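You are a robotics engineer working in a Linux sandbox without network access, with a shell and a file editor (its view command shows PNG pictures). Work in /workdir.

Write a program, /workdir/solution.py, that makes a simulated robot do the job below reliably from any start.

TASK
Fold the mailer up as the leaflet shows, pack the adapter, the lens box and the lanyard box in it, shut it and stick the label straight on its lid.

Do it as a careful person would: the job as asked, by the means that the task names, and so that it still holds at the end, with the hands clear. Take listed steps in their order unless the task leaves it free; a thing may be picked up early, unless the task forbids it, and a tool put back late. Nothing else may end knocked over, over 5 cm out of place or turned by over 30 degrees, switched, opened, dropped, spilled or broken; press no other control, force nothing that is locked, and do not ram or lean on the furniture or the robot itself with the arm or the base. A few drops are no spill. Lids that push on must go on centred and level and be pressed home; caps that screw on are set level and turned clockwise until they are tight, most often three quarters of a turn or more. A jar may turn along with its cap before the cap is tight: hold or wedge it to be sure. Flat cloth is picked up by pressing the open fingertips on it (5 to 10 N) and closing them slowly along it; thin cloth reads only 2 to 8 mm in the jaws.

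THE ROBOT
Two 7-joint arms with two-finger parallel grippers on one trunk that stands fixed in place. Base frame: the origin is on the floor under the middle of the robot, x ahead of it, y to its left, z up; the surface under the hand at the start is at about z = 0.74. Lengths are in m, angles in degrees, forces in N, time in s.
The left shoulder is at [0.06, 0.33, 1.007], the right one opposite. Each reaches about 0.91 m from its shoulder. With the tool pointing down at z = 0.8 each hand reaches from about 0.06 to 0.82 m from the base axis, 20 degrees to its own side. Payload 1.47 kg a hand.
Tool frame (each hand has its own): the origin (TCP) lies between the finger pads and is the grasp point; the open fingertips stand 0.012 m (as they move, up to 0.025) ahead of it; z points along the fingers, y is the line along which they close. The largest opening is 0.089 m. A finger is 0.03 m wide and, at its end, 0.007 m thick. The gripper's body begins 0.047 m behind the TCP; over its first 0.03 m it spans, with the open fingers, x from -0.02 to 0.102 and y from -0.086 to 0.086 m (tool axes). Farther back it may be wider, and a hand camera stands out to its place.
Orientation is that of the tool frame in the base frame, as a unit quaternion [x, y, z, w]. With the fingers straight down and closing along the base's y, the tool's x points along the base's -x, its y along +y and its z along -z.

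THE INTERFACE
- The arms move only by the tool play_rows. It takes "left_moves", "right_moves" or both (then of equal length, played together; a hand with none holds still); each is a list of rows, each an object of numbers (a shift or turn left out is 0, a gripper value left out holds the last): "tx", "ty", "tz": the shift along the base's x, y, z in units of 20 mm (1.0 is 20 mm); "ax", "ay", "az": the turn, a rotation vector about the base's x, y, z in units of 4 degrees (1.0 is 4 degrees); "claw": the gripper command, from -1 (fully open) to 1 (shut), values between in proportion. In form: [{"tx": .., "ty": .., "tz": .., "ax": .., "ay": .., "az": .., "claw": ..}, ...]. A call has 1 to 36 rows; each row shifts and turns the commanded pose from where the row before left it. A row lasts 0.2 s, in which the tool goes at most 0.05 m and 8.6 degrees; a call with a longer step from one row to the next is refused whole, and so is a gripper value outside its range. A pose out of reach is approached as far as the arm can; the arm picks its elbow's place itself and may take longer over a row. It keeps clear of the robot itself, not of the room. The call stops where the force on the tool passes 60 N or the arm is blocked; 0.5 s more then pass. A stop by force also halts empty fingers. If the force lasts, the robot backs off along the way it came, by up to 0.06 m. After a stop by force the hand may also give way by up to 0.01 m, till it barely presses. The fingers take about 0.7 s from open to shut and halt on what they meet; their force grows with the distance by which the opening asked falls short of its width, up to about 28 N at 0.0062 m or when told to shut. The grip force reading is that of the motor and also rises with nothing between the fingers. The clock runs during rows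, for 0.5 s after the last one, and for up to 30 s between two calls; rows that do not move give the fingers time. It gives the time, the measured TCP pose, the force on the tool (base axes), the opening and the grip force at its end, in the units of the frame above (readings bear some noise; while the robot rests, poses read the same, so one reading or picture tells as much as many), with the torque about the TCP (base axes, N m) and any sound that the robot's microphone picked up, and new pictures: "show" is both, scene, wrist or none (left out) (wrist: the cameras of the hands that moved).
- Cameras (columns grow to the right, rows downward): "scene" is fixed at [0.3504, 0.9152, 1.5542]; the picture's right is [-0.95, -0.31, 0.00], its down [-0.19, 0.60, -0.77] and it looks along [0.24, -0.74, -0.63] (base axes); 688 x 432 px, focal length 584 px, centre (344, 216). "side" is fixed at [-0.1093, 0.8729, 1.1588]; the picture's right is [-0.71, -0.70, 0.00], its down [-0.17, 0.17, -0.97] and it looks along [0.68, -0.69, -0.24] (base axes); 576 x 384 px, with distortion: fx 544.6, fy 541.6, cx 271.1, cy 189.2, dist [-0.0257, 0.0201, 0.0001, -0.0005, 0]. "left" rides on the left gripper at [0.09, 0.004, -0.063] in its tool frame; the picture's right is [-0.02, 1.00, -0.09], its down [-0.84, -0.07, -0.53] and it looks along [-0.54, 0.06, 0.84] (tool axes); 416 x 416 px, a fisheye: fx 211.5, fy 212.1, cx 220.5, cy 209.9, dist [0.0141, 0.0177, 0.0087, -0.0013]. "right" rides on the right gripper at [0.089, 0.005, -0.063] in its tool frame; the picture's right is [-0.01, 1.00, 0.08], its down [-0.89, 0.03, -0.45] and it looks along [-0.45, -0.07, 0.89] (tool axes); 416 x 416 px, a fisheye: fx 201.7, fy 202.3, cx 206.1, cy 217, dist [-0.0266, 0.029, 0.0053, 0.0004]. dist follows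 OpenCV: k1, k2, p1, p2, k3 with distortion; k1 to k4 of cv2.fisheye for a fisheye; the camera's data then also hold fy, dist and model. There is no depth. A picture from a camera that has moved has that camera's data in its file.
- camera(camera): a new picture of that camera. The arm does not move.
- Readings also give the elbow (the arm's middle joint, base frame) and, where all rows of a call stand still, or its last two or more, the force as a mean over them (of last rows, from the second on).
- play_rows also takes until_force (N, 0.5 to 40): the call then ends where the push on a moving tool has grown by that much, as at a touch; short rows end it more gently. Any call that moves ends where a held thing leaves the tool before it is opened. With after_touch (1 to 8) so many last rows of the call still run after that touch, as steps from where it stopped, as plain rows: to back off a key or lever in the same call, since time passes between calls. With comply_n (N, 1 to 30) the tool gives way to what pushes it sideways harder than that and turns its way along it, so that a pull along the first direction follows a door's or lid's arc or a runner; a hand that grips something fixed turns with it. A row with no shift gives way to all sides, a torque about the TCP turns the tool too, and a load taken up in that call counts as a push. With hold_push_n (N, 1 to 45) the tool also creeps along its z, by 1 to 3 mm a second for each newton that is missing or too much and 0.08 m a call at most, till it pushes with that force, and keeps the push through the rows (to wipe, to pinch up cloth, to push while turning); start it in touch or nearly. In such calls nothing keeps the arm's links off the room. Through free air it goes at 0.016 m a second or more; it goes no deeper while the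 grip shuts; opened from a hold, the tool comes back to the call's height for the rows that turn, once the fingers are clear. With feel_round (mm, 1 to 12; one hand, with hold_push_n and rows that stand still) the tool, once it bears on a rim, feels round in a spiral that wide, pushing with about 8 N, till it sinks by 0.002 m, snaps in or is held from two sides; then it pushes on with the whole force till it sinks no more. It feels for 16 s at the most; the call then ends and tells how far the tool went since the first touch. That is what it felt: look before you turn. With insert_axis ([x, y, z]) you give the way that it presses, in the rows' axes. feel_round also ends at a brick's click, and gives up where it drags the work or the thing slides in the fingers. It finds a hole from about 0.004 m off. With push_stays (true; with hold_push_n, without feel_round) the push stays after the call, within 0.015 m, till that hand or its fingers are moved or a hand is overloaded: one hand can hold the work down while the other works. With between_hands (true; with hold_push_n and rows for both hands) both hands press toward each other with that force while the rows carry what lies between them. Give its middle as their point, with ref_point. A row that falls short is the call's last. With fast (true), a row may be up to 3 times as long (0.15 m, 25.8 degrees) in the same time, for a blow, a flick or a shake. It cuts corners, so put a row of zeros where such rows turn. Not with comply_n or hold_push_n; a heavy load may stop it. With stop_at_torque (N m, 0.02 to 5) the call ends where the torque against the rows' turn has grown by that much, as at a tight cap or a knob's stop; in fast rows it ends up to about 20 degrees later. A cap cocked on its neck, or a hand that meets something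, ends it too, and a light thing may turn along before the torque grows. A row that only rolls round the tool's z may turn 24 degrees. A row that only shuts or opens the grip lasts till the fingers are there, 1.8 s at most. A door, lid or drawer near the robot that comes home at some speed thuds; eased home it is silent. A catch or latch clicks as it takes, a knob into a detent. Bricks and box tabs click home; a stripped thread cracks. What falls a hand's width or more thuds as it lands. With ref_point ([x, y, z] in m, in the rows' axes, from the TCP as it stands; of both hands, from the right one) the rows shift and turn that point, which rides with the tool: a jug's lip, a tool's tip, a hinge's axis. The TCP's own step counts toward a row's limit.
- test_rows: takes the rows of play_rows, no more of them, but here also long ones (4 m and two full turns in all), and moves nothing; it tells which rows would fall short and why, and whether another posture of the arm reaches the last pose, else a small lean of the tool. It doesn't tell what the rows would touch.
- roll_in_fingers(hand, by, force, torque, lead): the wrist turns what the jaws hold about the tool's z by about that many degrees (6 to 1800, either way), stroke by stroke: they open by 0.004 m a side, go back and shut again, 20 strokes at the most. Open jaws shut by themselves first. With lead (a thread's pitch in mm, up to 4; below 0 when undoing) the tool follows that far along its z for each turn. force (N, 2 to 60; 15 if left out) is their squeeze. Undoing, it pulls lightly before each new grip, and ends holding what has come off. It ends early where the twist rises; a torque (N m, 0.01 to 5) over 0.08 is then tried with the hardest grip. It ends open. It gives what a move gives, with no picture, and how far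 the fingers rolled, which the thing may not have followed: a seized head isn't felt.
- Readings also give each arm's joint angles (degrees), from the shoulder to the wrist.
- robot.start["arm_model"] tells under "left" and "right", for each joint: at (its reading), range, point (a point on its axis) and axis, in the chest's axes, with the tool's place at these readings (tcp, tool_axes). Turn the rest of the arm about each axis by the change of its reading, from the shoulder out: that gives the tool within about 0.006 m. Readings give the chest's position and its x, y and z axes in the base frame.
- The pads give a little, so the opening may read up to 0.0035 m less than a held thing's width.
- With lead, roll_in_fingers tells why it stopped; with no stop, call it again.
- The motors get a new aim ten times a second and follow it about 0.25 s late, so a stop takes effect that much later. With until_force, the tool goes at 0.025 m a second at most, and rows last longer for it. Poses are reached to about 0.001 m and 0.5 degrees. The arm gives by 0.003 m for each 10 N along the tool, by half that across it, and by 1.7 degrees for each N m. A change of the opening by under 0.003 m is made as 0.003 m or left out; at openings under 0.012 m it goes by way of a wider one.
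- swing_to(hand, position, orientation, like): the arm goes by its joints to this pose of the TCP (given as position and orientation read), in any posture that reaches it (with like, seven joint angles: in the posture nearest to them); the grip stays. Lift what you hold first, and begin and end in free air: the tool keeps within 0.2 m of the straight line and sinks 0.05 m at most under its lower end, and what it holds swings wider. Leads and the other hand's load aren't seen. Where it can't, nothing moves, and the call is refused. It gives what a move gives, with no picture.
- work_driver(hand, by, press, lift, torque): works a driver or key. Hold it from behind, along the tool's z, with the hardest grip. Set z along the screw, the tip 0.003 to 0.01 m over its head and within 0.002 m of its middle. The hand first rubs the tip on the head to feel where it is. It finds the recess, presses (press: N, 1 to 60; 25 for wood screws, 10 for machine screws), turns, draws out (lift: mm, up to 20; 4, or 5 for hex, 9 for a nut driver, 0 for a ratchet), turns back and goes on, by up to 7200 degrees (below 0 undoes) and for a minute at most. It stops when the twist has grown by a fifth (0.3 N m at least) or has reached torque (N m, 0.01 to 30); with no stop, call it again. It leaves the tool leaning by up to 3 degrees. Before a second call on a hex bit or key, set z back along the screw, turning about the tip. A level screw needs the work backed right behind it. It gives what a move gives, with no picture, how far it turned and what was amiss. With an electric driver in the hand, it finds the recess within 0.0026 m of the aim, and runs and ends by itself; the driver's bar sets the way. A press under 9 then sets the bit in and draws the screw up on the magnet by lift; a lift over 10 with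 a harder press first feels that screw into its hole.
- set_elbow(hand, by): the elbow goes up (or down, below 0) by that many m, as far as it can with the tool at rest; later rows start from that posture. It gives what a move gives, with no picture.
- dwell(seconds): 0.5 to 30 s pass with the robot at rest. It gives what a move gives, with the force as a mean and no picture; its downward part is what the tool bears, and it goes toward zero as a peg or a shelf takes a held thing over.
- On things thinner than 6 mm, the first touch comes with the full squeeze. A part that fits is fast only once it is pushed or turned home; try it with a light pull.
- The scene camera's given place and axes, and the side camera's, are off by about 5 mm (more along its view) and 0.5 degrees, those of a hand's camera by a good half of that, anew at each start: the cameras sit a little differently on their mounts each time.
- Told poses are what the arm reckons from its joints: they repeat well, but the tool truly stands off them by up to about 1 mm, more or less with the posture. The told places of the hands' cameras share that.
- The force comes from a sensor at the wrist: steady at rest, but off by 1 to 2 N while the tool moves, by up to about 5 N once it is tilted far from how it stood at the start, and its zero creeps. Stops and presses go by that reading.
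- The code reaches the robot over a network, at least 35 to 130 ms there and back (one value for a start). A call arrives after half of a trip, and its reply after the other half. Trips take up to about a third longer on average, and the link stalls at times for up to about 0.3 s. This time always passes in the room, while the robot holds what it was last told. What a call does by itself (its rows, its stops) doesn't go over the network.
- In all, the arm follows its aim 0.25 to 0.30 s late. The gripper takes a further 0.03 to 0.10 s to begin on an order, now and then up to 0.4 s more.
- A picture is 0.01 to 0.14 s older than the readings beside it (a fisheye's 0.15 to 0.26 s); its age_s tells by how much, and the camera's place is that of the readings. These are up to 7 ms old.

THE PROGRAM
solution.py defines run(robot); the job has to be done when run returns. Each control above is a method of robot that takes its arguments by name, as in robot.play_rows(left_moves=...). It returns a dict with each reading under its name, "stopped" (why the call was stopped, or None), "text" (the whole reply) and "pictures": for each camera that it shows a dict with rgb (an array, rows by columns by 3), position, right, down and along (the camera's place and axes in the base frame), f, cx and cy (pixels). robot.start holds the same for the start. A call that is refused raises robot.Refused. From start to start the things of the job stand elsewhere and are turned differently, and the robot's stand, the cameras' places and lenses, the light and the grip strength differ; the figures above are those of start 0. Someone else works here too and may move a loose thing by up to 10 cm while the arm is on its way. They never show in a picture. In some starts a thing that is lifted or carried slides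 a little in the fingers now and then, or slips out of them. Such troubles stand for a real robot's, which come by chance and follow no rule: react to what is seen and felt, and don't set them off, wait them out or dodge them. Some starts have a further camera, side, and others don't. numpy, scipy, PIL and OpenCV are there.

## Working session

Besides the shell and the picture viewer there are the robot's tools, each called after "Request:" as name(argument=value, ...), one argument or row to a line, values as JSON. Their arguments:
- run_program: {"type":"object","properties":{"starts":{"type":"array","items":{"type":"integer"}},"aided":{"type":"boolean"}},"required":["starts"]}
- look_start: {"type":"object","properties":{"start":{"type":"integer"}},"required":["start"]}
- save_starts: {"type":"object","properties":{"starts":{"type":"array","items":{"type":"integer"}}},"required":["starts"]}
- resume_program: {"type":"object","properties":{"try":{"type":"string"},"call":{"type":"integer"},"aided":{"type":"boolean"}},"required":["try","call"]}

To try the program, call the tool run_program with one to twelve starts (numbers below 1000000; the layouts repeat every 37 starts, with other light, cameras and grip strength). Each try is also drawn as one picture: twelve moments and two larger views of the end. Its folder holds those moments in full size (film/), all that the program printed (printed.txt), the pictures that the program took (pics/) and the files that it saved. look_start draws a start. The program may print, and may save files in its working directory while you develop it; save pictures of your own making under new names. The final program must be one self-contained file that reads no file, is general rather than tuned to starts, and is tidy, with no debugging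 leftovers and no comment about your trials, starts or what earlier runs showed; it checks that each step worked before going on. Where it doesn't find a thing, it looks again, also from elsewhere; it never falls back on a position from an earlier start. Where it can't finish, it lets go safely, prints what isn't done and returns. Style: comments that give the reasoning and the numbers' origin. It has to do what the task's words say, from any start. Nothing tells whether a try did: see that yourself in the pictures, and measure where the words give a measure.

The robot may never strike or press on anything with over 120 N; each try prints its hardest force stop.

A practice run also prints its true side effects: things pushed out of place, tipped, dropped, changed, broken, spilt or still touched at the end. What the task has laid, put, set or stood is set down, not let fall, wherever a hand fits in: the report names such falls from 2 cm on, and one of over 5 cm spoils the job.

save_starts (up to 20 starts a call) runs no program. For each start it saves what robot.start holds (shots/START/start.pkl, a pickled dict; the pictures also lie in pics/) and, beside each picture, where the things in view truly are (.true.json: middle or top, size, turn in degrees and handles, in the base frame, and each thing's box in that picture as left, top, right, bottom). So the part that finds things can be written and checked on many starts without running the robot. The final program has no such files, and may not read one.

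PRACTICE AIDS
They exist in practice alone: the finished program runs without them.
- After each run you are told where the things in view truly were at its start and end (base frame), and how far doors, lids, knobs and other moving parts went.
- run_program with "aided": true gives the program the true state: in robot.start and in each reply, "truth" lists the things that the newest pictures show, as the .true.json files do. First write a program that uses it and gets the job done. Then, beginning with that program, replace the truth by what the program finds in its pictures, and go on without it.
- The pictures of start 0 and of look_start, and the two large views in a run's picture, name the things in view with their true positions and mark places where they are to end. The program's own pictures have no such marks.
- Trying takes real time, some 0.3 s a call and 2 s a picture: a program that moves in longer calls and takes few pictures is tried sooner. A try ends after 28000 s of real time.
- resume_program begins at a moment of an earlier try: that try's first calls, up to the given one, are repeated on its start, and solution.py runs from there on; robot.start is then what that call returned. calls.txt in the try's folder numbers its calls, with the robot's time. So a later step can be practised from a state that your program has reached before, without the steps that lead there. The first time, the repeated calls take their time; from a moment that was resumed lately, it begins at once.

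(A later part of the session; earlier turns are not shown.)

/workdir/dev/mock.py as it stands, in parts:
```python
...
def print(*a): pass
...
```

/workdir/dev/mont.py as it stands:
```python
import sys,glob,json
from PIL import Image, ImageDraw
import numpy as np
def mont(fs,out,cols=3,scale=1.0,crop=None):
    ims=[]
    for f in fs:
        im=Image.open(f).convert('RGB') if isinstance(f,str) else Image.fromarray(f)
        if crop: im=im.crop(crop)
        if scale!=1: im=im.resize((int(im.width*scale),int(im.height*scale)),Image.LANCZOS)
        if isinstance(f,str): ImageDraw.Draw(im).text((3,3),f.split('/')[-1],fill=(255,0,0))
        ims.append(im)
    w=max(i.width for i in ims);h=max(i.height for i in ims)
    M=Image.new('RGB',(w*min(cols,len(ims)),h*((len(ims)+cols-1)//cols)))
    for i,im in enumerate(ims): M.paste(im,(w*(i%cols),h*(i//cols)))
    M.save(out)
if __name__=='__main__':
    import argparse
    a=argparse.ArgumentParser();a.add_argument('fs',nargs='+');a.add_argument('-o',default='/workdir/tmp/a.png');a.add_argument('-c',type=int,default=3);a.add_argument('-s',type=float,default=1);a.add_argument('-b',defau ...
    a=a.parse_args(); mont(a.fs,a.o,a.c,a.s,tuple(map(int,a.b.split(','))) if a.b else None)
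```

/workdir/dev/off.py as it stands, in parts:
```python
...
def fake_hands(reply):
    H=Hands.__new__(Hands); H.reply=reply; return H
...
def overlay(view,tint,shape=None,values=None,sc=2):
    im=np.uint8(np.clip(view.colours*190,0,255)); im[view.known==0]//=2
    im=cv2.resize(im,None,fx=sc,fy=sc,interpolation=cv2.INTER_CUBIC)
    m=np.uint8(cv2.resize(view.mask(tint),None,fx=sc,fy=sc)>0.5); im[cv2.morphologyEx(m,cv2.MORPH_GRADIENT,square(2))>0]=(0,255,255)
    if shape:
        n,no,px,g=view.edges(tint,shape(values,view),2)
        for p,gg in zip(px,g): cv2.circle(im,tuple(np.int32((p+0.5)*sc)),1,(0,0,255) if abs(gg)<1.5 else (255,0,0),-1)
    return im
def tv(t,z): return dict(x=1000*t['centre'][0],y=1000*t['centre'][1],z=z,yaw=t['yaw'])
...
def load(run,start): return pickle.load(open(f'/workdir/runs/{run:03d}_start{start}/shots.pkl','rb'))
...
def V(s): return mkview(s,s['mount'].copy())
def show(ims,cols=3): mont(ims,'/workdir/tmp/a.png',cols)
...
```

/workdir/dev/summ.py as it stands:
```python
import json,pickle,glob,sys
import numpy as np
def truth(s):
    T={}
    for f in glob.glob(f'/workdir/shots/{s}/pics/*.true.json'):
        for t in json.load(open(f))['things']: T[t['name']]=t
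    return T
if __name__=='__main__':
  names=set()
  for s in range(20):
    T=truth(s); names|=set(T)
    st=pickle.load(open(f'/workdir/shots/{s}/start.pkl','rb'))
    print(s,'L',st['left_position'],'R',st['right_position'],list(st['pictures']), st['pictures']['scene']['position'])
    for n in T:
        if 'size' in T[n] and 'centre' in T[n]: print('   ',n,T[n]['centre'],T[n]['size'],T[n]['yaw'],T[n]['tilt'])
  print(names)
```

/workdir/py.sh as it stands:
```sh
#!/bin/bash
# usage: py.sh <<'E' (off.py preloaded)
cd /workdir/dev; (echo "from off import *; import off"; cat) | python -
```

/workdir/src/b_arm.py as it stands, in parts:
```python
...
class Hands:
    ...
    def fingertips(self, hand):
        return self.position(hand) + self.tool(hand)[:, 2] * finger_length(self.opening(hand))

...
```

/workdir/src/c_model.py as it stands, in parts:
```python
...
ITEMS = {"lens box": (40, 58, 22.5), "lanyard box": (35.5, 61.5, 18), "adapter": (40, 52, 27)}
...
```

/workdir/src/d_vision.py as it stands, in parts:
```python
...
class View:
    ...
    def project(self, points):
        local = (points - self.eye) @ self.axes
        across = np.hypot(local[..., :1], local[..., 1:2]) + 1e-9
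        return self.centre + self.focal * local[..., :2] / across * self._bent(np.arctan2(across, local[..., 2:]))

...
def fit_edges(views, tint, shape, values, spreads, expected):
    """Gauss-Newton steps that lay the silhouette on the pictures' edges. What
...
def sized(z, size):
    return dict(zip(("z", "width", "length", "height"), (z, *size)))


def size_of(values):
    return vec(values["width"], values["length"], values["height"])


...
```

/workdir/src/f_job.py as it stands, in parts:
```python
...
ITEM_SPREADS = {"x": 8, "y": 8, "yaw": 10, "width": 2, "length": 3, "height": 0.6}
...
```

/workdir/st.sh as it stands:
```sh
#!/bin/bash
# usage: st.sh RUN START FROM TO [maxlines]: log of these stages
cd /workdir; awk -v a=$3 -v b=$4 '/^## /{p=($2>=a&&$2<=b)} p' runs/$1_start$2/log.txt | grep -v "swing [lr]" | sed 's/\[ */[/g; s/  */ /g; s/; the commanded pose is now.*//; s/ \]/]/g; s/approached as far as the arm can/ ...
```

```bash
cd /workdir; cat src/d_vision.py; tail -25 src/c_model.py; cat dev/off.py
```

```text
# ---------------------------------------------------------------- seeing

# Each thing's colour once the table is grey: middle and half width of the hue
# in degrees, and least saturation. The tray is bluish itself; print pales the boxes.
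HUES = {"card": (43, 23, 0.4), "adapter": (220, 28, 0.4), "lens box": (355, 20, 0.28), "lanyard box": (130, 45, 0.2)}
# Right fits have some 0.9 of their outline on an edge, wrong ones about half at most.
GOOD_MATCH, SURE_MATCH = 0.6, 0.8

# The fitted values by name, and the share of the outline that lies on an edge.
Fit = namedtuple("Fit", "values match")


def square(size):
    return np.ones((size, size), np.uint8)


def sample(picture, pixels):
    """The picture's values at an array of (column, row); 0 outside it."""
    return ndimage.map_coordinates(picture, [pixels[..., 1], pixels[..., 0]], np.float32, order=1)


class View:
    """One picture of a hand's fisheye camera. `mount` is the shift and turn by
    which the camera sits off its told place; `balls` cover the robot's arms."""

    def __init__(self, picture, hand, mount, balls):
        self.hand, self.mount = hand, mount
        self.told = 1000 * np.array(picture["position"])
        self.told_axes = Rotation.from_matrix(
            np.column_stack([picture[key] for key in ("right", "down", "along")])).as_matrix()
        self.focal, self.centre = vec(picture["f"], picture["fy"]), vec(picture["cx"], picture["cy"])
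        self.lens = np.r_[picture["dist"][::-1], 1.0]
        rgb = np.float32(picture["rgb"])
        rays = self.rays(np.dstack(np.indices(rgb.shape[:2])[::-1]))
        # The lens draws a circle; all that is black and joins a corner is outside it.
        lit = cv2.blur(rgb.max(axis=2), (7, 7)) > 25
        circle = cv2.fillConvexPoly(np.zeros(lit.shape, np.uint8), cv2.convexHull(cv2.findNonZero(np.uint8(lit))), 1)
        self.known = cv2.erode(circle, square(9))
        for middle, radius in balls:
            toward = middle - self.eye
            self.known[rays @ toward > np.sqrt(max(toward @ toward - radius**2, 0))] = 0
        # The brighter half of the pale pixels is table, which gives the camera's cast.
        pale = rgb[(self.known > 0) & (rgb.min(axis=2) > 0.68 * rgb.max(axis=2))]
        pale = np.vstack([pale, [170, 170, 170]])
        grey = np.median(pale[pale.sum(axis=1) >= np.percentile(pale.sum(axis=1), 60)], axis=0)
        self.colours = np.float32(rgb / np.maximum(grey, 1))
        self._masks = {}

    @property
    def eye(self):
        return self.told + self.told_axes @ self.mount[:3]

    @property
    def axes(self):
        return self.told_axes @ from_rotvec(self.mount[3:])

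    def _bent(self, angle):
        return angle * np.polyval(self.lens, np.minimum(angle, 1.2) ** 2)

    def project(self, points):
        local = (points - self.eye) @ self.axes
        across = np.hypot(local[..., :1], local[..., 1:2]) + 1e-9
        return self.centre + self.focal * local[..., :2] / across * self._bent(np.arctan2(across, local[..., 2:]))

    def rays(self, pixels):
        flat = (pixels - self.centre) / self.focal
        radius, angles = np.linalg.norm(flat, axis=-1, keepdims=True) + 1e-9, np.linspace(0, 2, 200)
        angle = np.interp(radius, self._bent(angles), angles)
        return np.concatenate([flat / radius * np.sin(angle), np.cos(angle)], axis=-1) @ self.axes.T

    def on_level(self, pixels, z):
        rays = self.rays(pixels)
        return self.eye + rays * (z - self.eye[2]) / np.minimum(rays[..., 2:], -0.05)

    def mask(self, tint):
        """1 where the picture has a thing's hue, or is "dark", and 0 elsewhere.
        Pixels on the border get their share, which places edges within them."""
        if tint not in self._masks:
            smooth = cv2.GaussianBlur(self.colours, (0, 0), 0.7)
            hue, saturation, value = cv2.split(cv2.cvtColor(smooth, cv2.COLOR_RGB2HSV))
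            if tint == "dark":
                level = -smooth.mean(axis=2) ** 2  # the lens blurs light, not grey values
                hard = level > -0.3
            else:
                level, (middle, width, least) = saturation * value, HUES[tint]
                hard = (np.abs(wrap(hue - middle)) < width) & (saturation > least) & (level > 0.06)
            hard = cv2.medianBlur(np.uint8(hard), 3)
            low, high = cv2.erode(level, square(5)), cv2.dilate(level, square(5))
            border = cv2.morphologyEx(hard, cv2.MORPH_GRADIENT, square(3))
            if tint == "dark":  # against a shadow, or where it shines, only a step shows the edge
                border |= (low < 1.7 * high) & (high > -0.5) & (high - low > 0.08)
            mask = np.float32(np.where(border, (level - low) / (high - low + 1e-6), hard))
            if tint in ITEMS:  # they are convex, so their white print is filled in
                count, groups = cv2.connectedComponents(cv2.dilate(hard, square(17)))
                for group in range(1, count):
                    cv2.fillConvexPoly(hard, cv2.convexHull(cv2.findNonZero(hard * (groups == group))), 1)
                mask = np.maximum(mask, cv2.erode(hard, square(3)))
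            self._masks[tint] = mask
        return self._masks[tint]

    def patches(self, tint, z):
        """Where the largest patches of a tint lie, if at this height."""
        hard = cv2.morphologyEx(np.uint8(self.mask(tint) > 0.5) * self.known, cv2.MORPH_CLOSE, square(5))
        _, labels, stats, _ = cv2.connectedComponentsWithStats(hard)
        areas = stats[1:, cv2.CC_STAT_AREA]
        return [self.on_level(np.argwhere(labels == 1 + index)[:, ::-1], z).mean(axis=0)
                for index in np.argsort(-areas)[:8] if areas[index] > 30]

    def draw(self, outlines):
        """The outlines' pixels, and their silhouette. Each outline comes with
        1 if it has the tint and with 0 if it hides what has."""
        pixels = self.project(np.vstack([outline for outline, _ in outlines]))
        parts = np.split(pixels, np.cumsum([len(outline) for outline, _ in outlines])[:-1])
        picture = np.zeros_like(self.known)
        for part, (_, filled) in zip(parts, outlines):
            cv2.fillPoly(picture, [np.int32(16 * part)], filled, shift=4)
        return parts, picture

    def edges(self, tint, outlines, reach):
        """For the outlines' points on the silhouette: their numbers, outward
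        normals, pixels, and the distances to the nearest edge (or infinity)."""
        parts, picture = self.draw(outlines)
        pixels = np.vstack(parts)
        along = np.vstack([np.roll(part, 1, axis=0) - np.roll(part, -1, axis=0) for part in parts])
        normals = unit(along[:, ::-1] * (1, -1) + 1e-9)
        outward = sample(picture, pixels - 2.5 * normals) - sample(picture, pixels + 2.5 * normals)
        numbers = np.flatnonzero((np.abs(outward) > 0.9) & (sample(self.known, pixels) > 0.9))
        pixels, normals = pixels[numbers], normals[numbers] * np.sign(outward[numbers, None])
        steps = np.arange(-reach, reach + 0.1, 0.5)
        lines = pixels[:, None] + steps[:, None] * normals[:, None]
        profiles = sample(self.mask(tint), lines) - 0.5
        inside, outside = profiles[:, :-1], profiles[:, 1:]
        crossed = (inside > 0) & (outside <= 0) & (sample(self.known, lines[:, 1:]) > 0.9)
        gaps = np.where(crossed, steps[:-1] + 0.5 * inside / np.maximum(inside - outside, 1e-6), np.inf)
        return numbers, normals, pixels, gaps[np.arange(len(gaps)), np.abs(gaps).argmin(axis=1)]


def cover(views, tint, shape, values):
    """Pixels of the tint within the shape's silhouette, less the other ones."""
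    total = 0.0
    for view in views:
        inside = view.draw(shape(values, view))[1] & view.known
        total += (2 * cv2.mean(view.mask(tint), inside)[0] - 1) * cv2.countNonZero(inside)
    return total


def fit_area(views, tint, shape, values, spreads):
    """Changes one value at a time, in ever finer steps, while the cover grows."""
    best = cover(views, tint, shape, values)
    for scale in (1, 0.5, 0.25):
        for _ in range(8):
            before = best
            for (name, spread), sign in product(spreads.items(), (1, -1)):
                trial = {**values, name: values[name] + sign * scale * spread}
                score = cover(views, tint, shape, trial)
                if score > best + 0.002 * abs(best):
                    values, best = trial, score
            if best == before:
                break
    return values


def fit_edges(views, tint, shape, values, spreads, expected):
    """Gauss-Newton steps that lay the silhouette on the pictures' edges. What
    the pictures don't tell stays as expected."""
    names, scales = list(spreads), vec(*spreads.values())

    def pixels_at(trial, view):
        return view.project(np.vstack([outline for outline, _ in shape(trial, view)]))

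    for reach in (8, 6, 4, 3, 2, 2):
        rows = [np.eye(len(names))]
        targets = [vec(*(expected[name] - values[name] for name in names)) / scales]
        for view in views:
            numbers, normals, pixels, gaps = view.edges(tint, shape(values, view), reach)
            gaps = np.clip(gaps, -reach, reach)
            weights = 1 - (gaps / reach) ** 2
            moved = [pixels_at({**values, name: values[name] + spreads[name] / 100}, view)[numbers] - pixels
                     for name in names]
            rows.append(100 * (weights * np.sum(np.array(moved) * normals, axis=2)).T)
            targets.append(weights * gaps)
        step = scales * np.linalg.lstsq(np.vstack(rows), np.concatenate(targets), rcond=None)[0]
        values = {**values, **{name: values[name] + change for name, change in zip(names, step)}}
    gaps = np.concatenate([view.edges(tint, shape(values, view), 2)[3] for view in views])
    # A shape that is nearly all hidden would match anything.
    least = 0.1 * len(pixels_at(values, views[0]))
    return Fit(values, np.sum(np.abs(gaps) < 1.5) / max(len(gaps), least))


def fit(views, tint, shape, values, spreads):
    """Fits the values that have a spread, from about the right ones."""
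    return fit_edges(views, tint, shape, fit_area(views, tint, shape, values, spreads), spreads, values)


def search(views, tint, shape, values, spreads, height):
    """Fits a shape to each patch of its tint within the arms' reach, from the
    turns that cover it best, until one matches."""
    best, z = Fit(None, 0.0), values["z"] + height
    placing = {name: spreads[name] for name in ("x", "y", "yaw")}

    def laid_on(view, place, yaw):
        trial = {**values, "x": place[0], "y": place[1], "yaw": yaw}
        drawn = np.argwhere(view.draw(shape(trial, view))[1] & view.known)[::7, ::-1]
        x, y, _ = 2 * place - view.on_level(drawn, z).mean(axis=0) if len(drawn) else place
        return {**trial, "x": x, "y": y}

    def in_sight(view, trial):
        """One corner at the picture's rim might be that of anything."""
        return sample(view.known, np.vstack(view.draw(shape(trial, view))[0])).mean()

    for view in views:
        for place in view.patches(tint, z):
            if place[0] < 300 or np.hypot(*place[:2]) > 1100:
                continue
            starts = sorted((laid_on(view, place, yaw) for yaw in range(-180, 180, 15)),
                            key=partial(cover, [view], tint, shape))
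            start = max((fit_area(views, tint, shape, each, placing) for each in starts[-5:]),
                        key=partial(cover, views, tint, shape))
            found = fit_edges(views, tint, shape, start, spreads, start)
            if found.match > best.match and in_sight(view, found.values) > 0.6:
                best = found
            if best.match > SURE_MATCH:
                return best
    return best


# Shapes give, for a set of values and a view, the outlines that `draw` takes.

def dotted(corners, gap=5.0):
    """Points along a closed outline."""
    corners = np.array(corners, float)
    return np.vstack([np.linspace(first, second, int(np.linalg.norm(second - first) / gap) + 1, endpoint=False)
                      for first, second in zip(corners, np.roll(corners, -1, axis=0))])


RIMS = {name: dotted(panel.outline) for name, panel in PANELS.items()}
SQUARE = dotted([(-0.5, -0.5, 0), (0.5, -0.5, 0), (0.5, 0.5, 0), (-0.5, 0.5, 0)], 0.07)
CUBE = [np.roll(SQUARE + (0, 0, z), axis, axis=1) + (0, 0, 0.5) for axis in range(3) for z in (-0.5, 0.5)]


def frame_of(values):
    return Frame((values["x"], values["y"], values["z"]), values["yaw"])


def values_of(frame):
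    return dict(zip(("x", "y", "z", "yaw"), (*frame.origin, frame.yaw)))


def sized(z, size):
    return dict(zip(("z", "width", "length", "height"), (z, *size)))


def size_of(values):
    return vec(values["width"], values["length"], values["height"])


def mailer_shape(values, view):
    """The cut edges are dark, so only the face toward the camera counts."""
    frame, outlines = frame_of(values), []
    eye = frame.local(view.eye)
    for name, (rotation, shift) in panel_poses(values).items():
        rim, normal = RIMS[name] @ rotation.T + shift, rotation[:, 2]
        outlines.append((frame.point(rim + normal * np.tanh((eye - rim[0]) @ normal / 10) * CARD / 2), 1))
    return outlines


def block_shape(values, view):
    frame, size = frame_of(values), size_of(values)
    return [(frame.point(face * size), 1) for face in CUBE]


def feeder_shape(values, view):
    """The dark feeder with the white label on it, in the label's frame."""
    frame = frame_of(values)
    return ([(frame.point(face * FEEDER_SIZE + FEEDER_MIDDLE), 1) for face in CUBE]
            + [(frame.point(SQUARE * LABEL_SIZE + LABEL_HEIGHT * UP), 0)])


def labelled_shape(values, view):
    """The mailer with the label on it or, tilted, in a hand above it. The
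    label's place is that of its middle in the mailer's frame."""
    turned = values["tilt"] @ turn(UP, values["turn"])
    label = SQUARE * LABEL_SIZE @ turned.T + (values["u"], values["v"], values["height"])
    return mailer_shape(values, view) + [(frame_of(values).point(label), 0)]


def flap_angle(view, mailer, name):
    """The angle of a flap. Where it is seen against other card, the silhouette
    allows many; then the line of the cut edges that face the camera decides."""
    orange = np.maximum(view.colours[..., 0] - view.colours[..., 2], 0)
    around = cv2.morphologyEx(orange, cv2.MORPH_CLOSE, square(7))
    card = view.known * cv2.erode(cv2.dilate(view.mask("card"), square(9)), square(13))
    lines = cv2.GaussianBlur(card * (around - orange) / (around + 0.1), (0, 0), 1.5)
    frame, rim = frame_of(mailer), RIMS[name]
    outward = unit(np.cross(np.roll(rim, -1, axis=0) - rim, UP))
    outward *= np.sign(np.sum(outward * (rim - rim.mean(axis=0))))

    def darkness(angle):
        rotation, shift = panel_poses({**mailer, name: angle})[name]
        points = rim @ rotation.T + shift
        facing = np.sum(outward @ rotation.T * unit(frame.local(view.eye) - points), axis=1)
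        return np.average(sample(lines, view.project(frame.point(points))), weights=np.maximum(facing, 0.01) ** 2)

    covers = {angle: cover([view], "card", mailer_shape, {**mailer, name: angle}) for angle in range(-10, 150, 2)}
    return max((angle for angle in covers if covers[angle] > max(covers.values()) - 150), key=darkness)


def other_card(views, mailer):
    """Rings round what else has the card's colour, as laid out on the table.
    These are the pictures on the leaflet, which reach nearly to its edges."""
    ring, rings = 18 * np.array([(cos(angle), sin(angle), 0) for angle in range(0, 360, 45)]), []
    for view in views:
        blank = cv2.dilate(view.draw(mailer_shape(mailer, view))[1], square(11))
        count, groups = cv2.connectedComponents(cv2.morphologyEx(
            np.uint8(view.mask("card") > 0.5) & view.known & (1 - blank), cv2.MORPH_CLOSE, square(41)))
        for group in range(1, count):
            pixels = cv2.convexHull(cv2.findNonZero(np.uint8(groups == group)))[:, 0]
            points = view.on_level(pixels, mailer["z"])
            # Things on the floor are seen past the table's front edge.
            if cv2.contourArea(pixels) > 60 and points[:, 0].min() > mailer["x"]:
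                rings.append((points[:, None] + ring).reshape(-1, 3))
    return rings
    for name, panel in PANELS.items():
        rotation, shift = poses[panel.parent] if panel.parent else (np.eye(3), np.zeros(3))
        fold = turn(panel.axis, angles.get(name, 0.0))
        poses[name] = (rotation @ fold, shift + rotation @ (panel.pivot - fold @ panel.pivot))
    return poses


def folded(angles, name, u, v, above=0.0):
    """Where the flat blank's point (u, v) of a panel is after folding; `above`
    counts from the board's middle toward the face that lay upward."""
    rotation, shift = panel_poses(angles)[name]
    return rotation @ vec(u, v, CARD / 2 + above) + shift


BOX_TOP = WALL + CARD
LABEL_U = 15.0  # the leaflet shows the label this far right of the lid's middle
LABEL_SIZE = vec(80, 60, 0)
LABEL_HEIGHT = 75.5
# The feeder, in the frame of the label that lies on it, with v toward the feeder.
FEEDER_SIZE = vec(119, 109, 74)
FEEDER_MIDDLE = vec(0, 57, 0)
# Usual width, length and height; the true ones are fitted.
ITEMS = {"lens box": (40, 58, 22.5), "lanyard box": (35.5, 61.5, 18), "adapter": (40, 52, 27)}
TRAY_SIZE = (126, 290, 10)
TRAY_FLOOR = 4.0
"offline helpers"
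import sys,glob,pickle,json,time; sys.path.insert(0,'/workdir/dev')
for f in sorted(glob.glob('/workdir/src/*.py')): exec(compile(open(f).read(),f,'exec'))
exec(open('/workdir/dev/armstart.py').read())
from mont import mont
from summ import truth
np.set_printoptions(precision=1,suppress=True,linewidth=200)
def fake_hands(reply):
    H=Hands.__new__(Hands); H.reply=reply; return H
def mkview(s,mount=None):
    return View(s['picture'],s['hand'],np.zeros(6) if mount is None else mount,fake_hands(s['reply']).balls(s['hand']))
def overlay(view,tint,shape=None,values=None,sc=2):
    im=np.uint8(np.clip(view.colours*190,0,255)); im[view.known==0]//=2
    im=cv2.resize(im,None,fx=sc,fy=sc,interpolation=cv2.INTER_CUBIC)
    m=np.uint8(cv2.resize(view.mask(tint),None,fx=sc,fy=sc)>0.5); im[cv2.morphologyEx(m,cv2.MORPH_GRADIENT,square(2))>0]=(0,255,255)
    if shape:
        n,no,px,g=view.edges(tint,shape(values,view),2)
        for p,gg in zip(px,g): cv2.circle(im,tuple(np.int32((p+0.5)*sc)),1,(0,0,255) if abs(gg)<1.5 else (255,0,0),-1)
    return im
def tv(t,z): return dict(x=1000*t['centre'][0],y=1000*t['centre'][1],z=z,yaw=t['yaw'])
def err(f,t,period=360): return ("none",) if f.values is None else ( np.array([f.values[k]-t[k] if k!='yaw' else wrap(f.values[k]-t[k],period) for k in t]),round(float(f.match),2))
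def load(run,start): return pickle.load(open(f'/workdir/runs/{run:03d}_start{start}/shots.pkl','rb'))
def state(run,start,n): return pickle.load(open(f'/workdir/runs/{run:03d}_start{start}/state{n}.pkl','rb'))
def V(s): return mkview(s,s['mount'].copy())
def show(ims,cols=3): mont(ims,'/workdir/tmp/a.png',cols)
ARMS={h:Arm(ARM_START,h) for h in HANDS}
np.set_printoptions(legacy='1.25')

def getplan(d):
    P=Floorplan.__new__(Floorplan); P.__dict__.update(d['plan']); return P
def planpic(P,frames=()):
    im=np.full(P.low.shape+(3,),255,np.uint8); im[P.table>0]=220; im[P.low<0]=120; im[P.tall<0]=(0,120,0)
    for F,c in zip(frames,((255,0,0),(0,0,255),(255,0,255))):
        for p in PANELS.values(): cv2.polylines(im,[np.int32((F.point(p.outline)[:,:2]-P.CORNER)/3)[:,::-1].copy()],True,c)
    return np.ascontiguousarray(im[::-1,::-1][:320])
```

```bash
cd /workdir; cat > dev/w1.py <<'E'
from off import *
import os
def cases():
    for d in sorted(glob.glob('/workdir/runs/07[68]_*')+glob.glob('/workdir/runs/08[0-9]_*')):
        if not os.path.exists(d+'/state7.pkl'): continue
        sh=pickle.load(open(d+'/shots.pkl','rb')); z=pickle.load(open(d+'/state7.pkl','rb'))['mailer']['z']
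        for s in sh:
            name={7:'lens box',8:'lanyard box',10:'adapter'}.get(s['stage'])
            if not name or s['hand']!='left': continue
            t=s['T'][name]; c=1000*np.array(t['centre']); tip=fake_hands(s['reply']).fingertips('left')
            if np.linalg.norm(tip-c)<100: yield d[-11:],name,s,t,z
if __name__=='__main__':
  ims=[]
  for d,name,s,t,z in cases():
    v=V(s); true=1000*np.array(t['size']); on=t['foot_top_z'][0]*1000-z>2
    st={**tv(t,z+4*on),**sized(z+4*on,ITEMS[name])}
    a=fit_edges([v],name,block_shape,st,ITEM_SPREADS,st)
    print(d,name[:4],true,size_of(a.values)-true,round(a.match,2), 'ratio',round(true[1]/true[0],2),'comb',round((a.values['width']+a.values['length'])*ITEMS[name][0]/sum(ITEMS[name][:2])-true[0],1))
    p=np.int32(v.project(1000*np.array(t['centre']))*3); im=overlay(v,name,block_shape,a.values,3)
    if abs(size_of(a.values)-true)[0]>1.9: ims.append(np.pad(im,((170,170),(170,170),(0,0)))[p[1]:p[1]+340,p[0]:p[0]+340])
  show(ims[:8],4)
E
cd dev; python w1.py
```

```text
/078_start0 lens [38. 55. 21.] [ 0.2 -2.4  1.4] 0.93 ratio 1.45 comb -0.9
/078_start0 lany [38. 66. 18.] [ 0.7 -1.9  1. ] 0.92 ratio 1.74 comb -0.4
/078_start0 adap [41. 54. 25.] [-1.3 -5.5  1.4] 0.92 ratio 1.32 comb -2.6
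078_start25 lens [42. 61. 23.] [ 0.3 -0.7  0.6] 0.93 ratio 1.45 comb -0.2
078_start25 lany [39. 67. 17.] [-0.1 -2.3  1.9] 0.92 ratio 1.72 comb -1.1
078_start25 adap [38. 49. 29.] [-0.3 -2.  -1.6] 0.88 ratio 1.29 comb -1.1
078_start25 adap [38. 49. 29.] [-0.4 -1.8 -1.9] 0.92 ratio 1.29 comb -1.2
078_start25 adap [38. 49. 29.] [ 0.  -1.9 -1.9] 0.92 ratio 1.29 comb -1.0
/078_start3 lens [40. 57. 23.] [0.1 0.4 0.2] 0.93 ratio 1.42 comb -0.2
/078_start3 lany [33. 57. 17.] [ 1.6 -0.5  1.7] 0.83 ratio 1.73 comb 0.4
/078_start3 adap [43. 56. 26.] [-1.  -5.6  1.1] 0.9 ratio 1.3 comb -2.8
/078_start8 lens [42. 61. 21.] [ 0.6 -2.6  2.1] 0.9 ratio 1.45 comb -0.7
/078_start8 lany [35. 60. 18.] [ 1.3 -0.4  1.1] 0.9 ratio 1.71 comb 0.1
/078_start8 adap [41. 54. 26.] [-0.5 -7.2  1.3] 0.9 ratio 1.32 comb -3.0
080_start11 lens [39. 57. 21.] [ 0.3 -2.5  1.5] 0.94 ratio 1.46 comb -0.7
080_start11 lany [36. 62. 17.] [-0.1 -2.4  1.4] 0.92 ratio 1.72 comb -1.0
080_start11 adap [39. 51. 26.] [-1.2 -4.6  0.2] 0.95 ratio 1.31 comb -2.4
080_start11 adap [39. 51. 26.] [1. 1. 1.] 0.0 ratio 1.31 comb 1.0
080_start11 adap [39. 51. 26.] [1. 1. 1.] 0.0 ratio 1.31 comb 1.0
080_start14 lens [42. 61. 21.] [ 0.5 -2.4  2.3] 0.92 ratio 1.45 comb -0.7
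080_start14 lens [42. 61. 21.] [ 0.3 -2.6  2.5] 0.95 ratio 1.45 comb -0.9
080_start14 lany [37. 64. 19.] [2.6 2.6 0.7] 0.9 ratio 1.73 comb 1.9
080_start14 adap [37. 48. 26.] [ 0.7 -0.   0.9] 0.87 ratio 1.3 comb 0.3
080_start14 adap [37. 48. 26.] [-1.6 -4.8  0.9] 0.96 ratio 1.3 comb -2.8
080_start15 lens [42. 60. 22.] [-0.4 -2.5  1.1] 0.95 ratio 1.43 comb -1.6
080_start15 lany [38. 65. 18.] [ 0.2 -1.3  1.2] 0.91 ratio 1.71 comb -0.7
080_start15 adap [41. 53. 26.] [-1.  -5.2  0.7] 0.88 ratio 1.29 comb -2.9
080_start17 lens [40. 57. 22.] [ 0.2 -1.3  1.1] 0.93 ratio 1.42 comb -0.9
080_start17 lany [37. 64. 18.] [ 0.6 -1.3  1.2] 0.89 ratio 1.73 comb -0.3
080_start17 adap [43. 56. 26.] [-0.6 -4.8  0.6] 0.88 ratio 1.3 comb -2.3
080_start22 lens [43. 63. 22.] [1.6 1.  0.7] 0.91 ratio 1.47 comb 1.3
080_start22 lens [43. 63. 22.] [-0.5 -3.5  1.2] 0.96 ratio 1.47 comb -1.4
080_start22 lens [43. 63. 22.] [-0.5 -3.4  1.2] 0.94 ratio 1.47 comb -1.3
080_start22 lens [43. 63. 22.] [-0.3 -3.5  1.3] 0.93 ratio 1.47 comb -1.3
080_start22 lany [33. 58. 18.] [-0.1  1.   0.6] 0.93 ratio 1.76 comb 0.6
080_start22 lany [33. 58. 18.] [0.  0.9 0.5] 0.91 ratio 1.76 comb 0.7
080_start22 lany [33. 58. 18.] [-0.8 -0.6 -0.4] 0.93 ratio 1.76 comb -0.2
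080_start22 adap [40. 52. 28.] [-1.3 -3.1 -0.8] 0.91 ratio 1.3 comb -1.9
080_start24 lens [41. 60. 21.] [-0.2 -3.1  1.6] 0.95 ratio 1.46 comb -1.1
080_start24 lany [36. 62. 19.] [-0.4 -1.9 -0.1] 0.95 ratio 1.72 comb -1.0
080_start24 adap [41. 53. 27.] [-2.  -3.8 -0.3] 0.92 ratio 1.29 comb -2.7
080_start25 lens [42. 61. 23.] [ 0.1 -0.3  0.5] 0.92 ratio 1.45 comb -0.0
080_start25 lany [39. 67. 17.] [ 0.2 -2.1  1.7] 0.9 ratio 1.72 comb -0.9
080_start25 adap [38. 49. 29.] [-0.4 -1.7 -1.8] 0.94 ratio 1.29 comb -1.1
080_start31 lens [40. 58. 21.] [ 0.7 -1.6  1.8] 0.94 ratio 1.45 comb -0.4
080_start31 lany [37. 63. 18.] [ 0.3 -0.3  0.9] 0.92 ratio 1.7 comb -0.4
080_start31 adap [43. 56. 28.] [-1.5 -4.  -0.8] 0.94 ratio 1.3 comb -2.3
080_start35 lens [42. 60. 23.] [-0.5 -1.3  0.4] 0.97 ratio 1.43 comb -1.1
080_start35 lany [34. 59. 18.] [ 0.8 -2.3  0.3] 0.95 ratio 1.74 comb -0.5
080_start35 adap [42. 54. 27.] [-2.2 -6.  -0.2] 0.97 ratio 1.29 comb -3.8
/080_start7 lens [42. 62. 23.] [ 0.3 -2.4  0.7] 0.89 ratio 1.48 comb -0.4
/080_start7 lany [33. 58. 18.] [ 1.2 -0.8  0.6] 0.91 ratio 1.76 comb 0.4
/080_start7 adap [40. 52. 28.] [-1.3 -3.7 -1.2] 0.94 ratio 1.3 comb -2.2
/080_start7 adap [40. 52. 28.] [-0.1 -4.4 -1.2] 0.43 ratio 1.3 comb -2.0
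/080_start7 adap [40. 52. 28.] [-3.5 -6.3 -1.7] 0.49 ratio 1.3 comb -4.3
/080_start7 adap [40. 52. 28.] [ 0.  0. -1.] 0.0 ratio 1.3 comb 0.0
```

View /workdir/tmp/a.png

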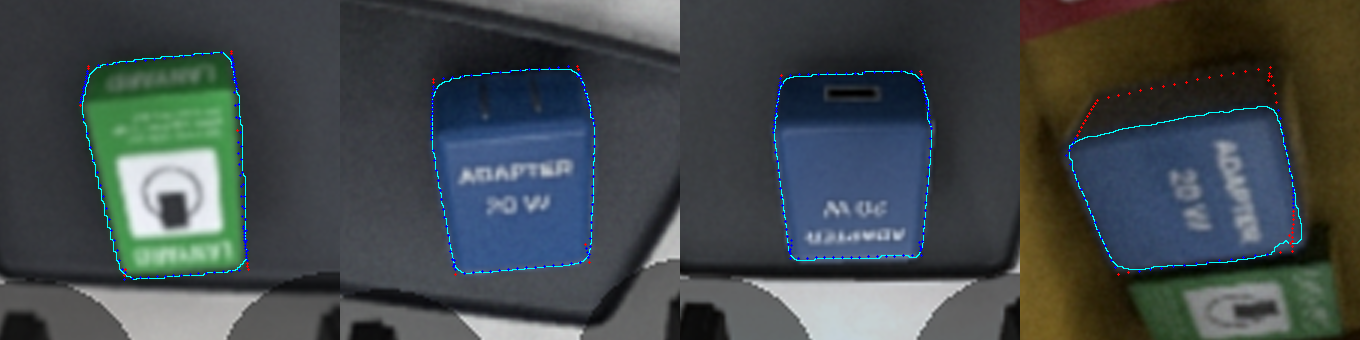

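```bash
cd /workdir; ./py.sh <<'E'
ims=[]
for st in (7,11,15):
    sh=[s for s in load(80,st) if s['stage']==10 and s['hand']=='right']
    s=sh[1]; v=V(s); im=overlay(v,'adapter',sc=2); ims.append(im[130:580,190:640])
    t=s['T']['adapter']; c=1000*np.array(t['centre']); c[2]=1000*t['foot_top_z'][1]
    hsv=cv2.cvtColor(cv2.GaussianBlur(v.colours,(0,0),0.7),cv2.COLOR_RGB2HSV)
    pts=c+np.array([(a,b,0) for a in range(-14,15,2) for b in range(-14,15,2)]); px=np.int32(v.project(pts))
    print(st,np.percentile(hsv[px[:,1],px[:,0]]*[1,100,100],[10,50,90],axis=0).T)
show(ims)
E
```

```text
7 [[217.9 218.9 219.7]
 [ 19.   33.   35.3]
 [ 60.5  64.6  78.1]]
11 [[220.4 222.1 223.6]
 [ 20.2  28.4  31.3]
 [ 79.4  83.1  97.2]]
15 [[218.  219.2 220.3]
 [ 24.2  46.1  52.4]
 [ 56.   65.3  70.5]]
```

View /workdir/tmp/a.png

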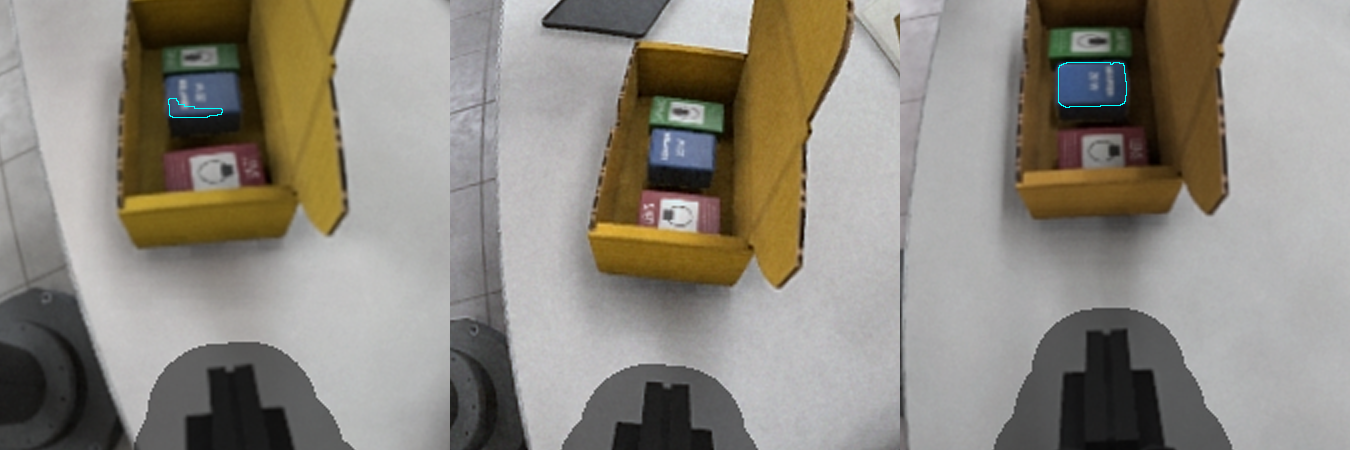

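```bash
cd /workdir; ./st.sh 080 14 7 7 8; ./st.sh 080 22 7 8 22 | grep -v "^in box"; echo; ./st.sh 080 24 8 9 16; echo; ./st.sh 080 24 14 14 24
```

```text
## 7 pack the lens box call 254 t=514
TROUBLE Trouble('the fingers met something beside the lens box')
 265 fail L [-254 100 16] w46.4 [0 0 2] d[-10.4 5. 0.4] t0 RW=-5 
 266 fail R [190 6 124] w0.0 [0 -1 -1] d[-10.4 5. 0.4] t0 RW=-5 
 [284] play_rows: ['heard: crack']
 285 gripped lens box L [-255 99 15] w37.5 [1 0 6] d[-11.4 4.8 0.4] t0 RW=-5 
 292 loc r m0.87/221 mv [11 -6 0] d[-0.7 -0.7 0.6] t0 RW=-5 F(89) B(89) lid(-1) 
 294 over L [39 -4 87] w37.3 [0 0 0] d[-0.7 -0.7 0.6] t0 RW=-5 len[39 -2 86]y0t0
## 7 pack the lens box call 358 t=686
 370 gripped lens box L [-233 221 11] w42.9 [-1 -1 3] d[-1.2 0.6 -0.1] t0 
 375 set L [-201 48 7] w42.9 [0 0 0] d[-1.2 0.6 -0.1] t0 
TROUBLE Trouble('the fingers met something beside the lens box')
 388 fail L [-202 61 56] w49.9 [0 0 0] d[-3.2 1.5 -0.1] t0 
 389 fail R [197 1 125] w0.0 [-1 0 0] d[-3.2 1.5 -0.1] t0 
 401 loc r m0.92/215 mv [3 -2 0] d[-0.7 -0.5 -0.3] t0 F(88) B(88) lid(0) 
TROUBLE Trouble('the fingers met something beside the lens box')
 411 fail L [-205 58 55] w50.5 [-1 0 0] d[-2.7 -0.6 0.7] t0 
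 412 fail R [185 4 135] w0.0 [-1 0 0] d[-2.7 -0.6 0.7] t0 
 424 loc r m0.90/215 mv [2 0 0] d[-0.9 -1. 0.3] t0 F(88) B(88) lid(-0) 
 435 gripped lens box L [-209 48 8] w42.9 [0 0 0] d[-1.9 -0. 0.3] t0 
 441 loc r m0.96/219 mv [1 0 0] d[-1. -0.1 0.3] t0 F(88) B(88) lid(0) 
 443 over L [35 -4 88] w42.9 [0 0 0] d[-1. -0.1 0.3] t0 len[35 -5 92]y0t0
 445 set L [35 3 11] w42.9 [0 0 -1] d[-1. -0.1 0.3] t0 len[35 2 15]y0t0
 451 loc r m0.94/210 mv [0 0 0] d[-1. 0. 0.3] t0 F(88) B(88) lid(1) len[35 2 14]y0t0
## 8 pack the lanyard box call 451 t=813
TROUBLE Trouble('the fingers met something beside the lanyard box')
 462 fail L [-237 304 15] w69.3 [0 0 0] d[-1. 0. 0.3] t0 len[35 2 14]y0t0

## 8 pack the lanyard box call 332 t=627
 343 gripped lanyard box L [-241 20 10] w34.7 [0 0 0] d[-2.1 -0.9 0.6] t0 RW=-5 len[34 2 14]y1t0
 349 loc r m0.85/225 mv [0 0 0] d[-2.2 -0.9 0.6] t0 RW=-5 F(89) B(89) lid(-0) len[34 2 14]y1t0
 351 over L [-42 -6 87] w34.7 [1 0 0] d[-2.2 -0.9 0.6] t0 len[34 2 14]y1t0 lan[-43 -7 92]y0t0
 [352] STOP stopped in row 3 (left hand): the held thing left the tool
TROUBLE Trouble('stopped in row 3 (left hand): the held thing left the tool
 353 fail L [-42 -2 56] w26.1 [0 -1 0] d[-2.2 -0.9 0.6] t0 len[34 2 14]y1t0 lan[-43 -4 12]y0t0
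 354 fail R [187 1 134] w0.0 [0 0 0] d[-2.2 -0.9 0.6] t0 len[34 2 14]y1t0 lan[-43 -4 12]y0t0
 366 loc r m0.85/235 mv [0 0 0] d[-2.2 -0.5 0.5] t0 F=89(88) lid=-0(-1) RW=-5 B(89) len[34 2 14]y1t0 lan[-43 -4 12]y0t0
in box 1.12 [-40.2 -3.9 20.8]
TROUBLE Trouble('the fingers met something beside the lanyard box')
 371 fail L [-31 -4 14] w51.2 [0 0 0] d[8.7 2.1 1.5] t0 len[36 3 14]y0t0 lan[-38 -4 12]y2t0
 372 fail R [199 7 136] w0.0 [0 0 0] d[8.7 2.1 1.5] t0 len[36 3 14]y0t0 lan[-38 -4 12]y2t0
 384 loc r m0.87/196 mv [-11 -2 -1] d[-2.4 -0.1 0.1] t0 B=90(89) F=89(89) lid=-0(-1) RW=-5 len[36 3 14]y0t0 lan[-38 -4 12]y2t0
in box 1.1 [-34.9 -3.1 20.8]
 390 gripped lanyard box L [-32 -5 9] w34.7 [0 0 0] d[1.7 -0.9 1.1] t0 len[36 3 14]y1t0 lan[-34 -6 14]y1t0

## 14 shut the lid call 503 t=920
 507 loc l m0.91/117 mv [0 0 0] d[1.1 -0.3 -0.8] t0 B(90) lid(25) tuck(51) 
 510 on L [1 -12 136] w55.4 [1 0 1] d[3. 3.8 -0.8] t0 lid=33 tuck=58 
 [511] STOP stopped in row 13 (left hand): the held thing left the tool
 513 114 L [1 -7 91] w41.6 [-1 -3 4] d[1. 0.8 0.2] t0 lid=46 tuck=119 
 515 in L [0 -15 75] w42.2 [-1 -2 4] d[0. 0.7 0.2] t0 lid=60 tuck=118 
 517 down L [0 -25 59] w45.9 [0 -1 5] d[0. 1.7 0.2] t0 lid=91 tuck=88 
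 522 loc l m0.97/194 mv [0 -1 0] d[1.4 0.5 -0.3] t0 lid(13) tuck(86) 
TROUBLE Trouble('the tuck has not stayed in')
 523 fail L [-198 2 124] w0.0 [0 0 0] d[1.4 0.5 -0.3] t0 
 524 fail R [191 67 120] w0.0 [0 0 0] d[1.4 0.5 -0.3] t0 
 538 loc l m0.96/186 mv [0 0 0] d[1.5 0.6 -0.2] t0 B(91) lid(13) tuck(85) 
 541 on L [2 -8 116] w57.1 [0 0 0] d[1.5 1.6 -0.2] t0 lid=91 
 543 114 L [1 -6 90] w40.9 [0 0 0] d[1.5 1.6 -0.2] t0 lid=91 
 545 in L [1 -13 74] w40.9 [0 0 0] d[1.5 1.6 -0.2] t0 lid=91 
 547 down L [2 -25 60] w45.9 [-1 0 4] d[1.5 1.6 -0.2] t0 lid=92 
 552 loc l m0.97/182 mv [0 -2 0] d[1.2 0. 0.4] t0 lid(13) tuck(86) 
TROUBLE Trouble('the tuck has not stayed in')
 553 fail L [-199 0 123] w0.0 [0 0 0] d[1.2 0. 0.4] t0 
 554 fail R [190 69 121] w0.0 [-1 0 0] d[1.2 0. 0.4] t0 
 568 loc l m0.96/197 mv [0 0 0] d[1.2 -0.2 0.4] t0 B(91) lid(13) tuck(86) 
 571 on L [3 -7 115] w57.1 [0 0 0] d[2.1 1.8 0.4] t0 lid=92 
 573 114 L [3 -6 90] w40.9 [0 0 0] d[2.1 1.8 0.4] t0 lid=92 
 575 in L [3 -13 74] w40.9 [0 0 0] d[2.1 1.8 0.4] t0 lid=92 
```

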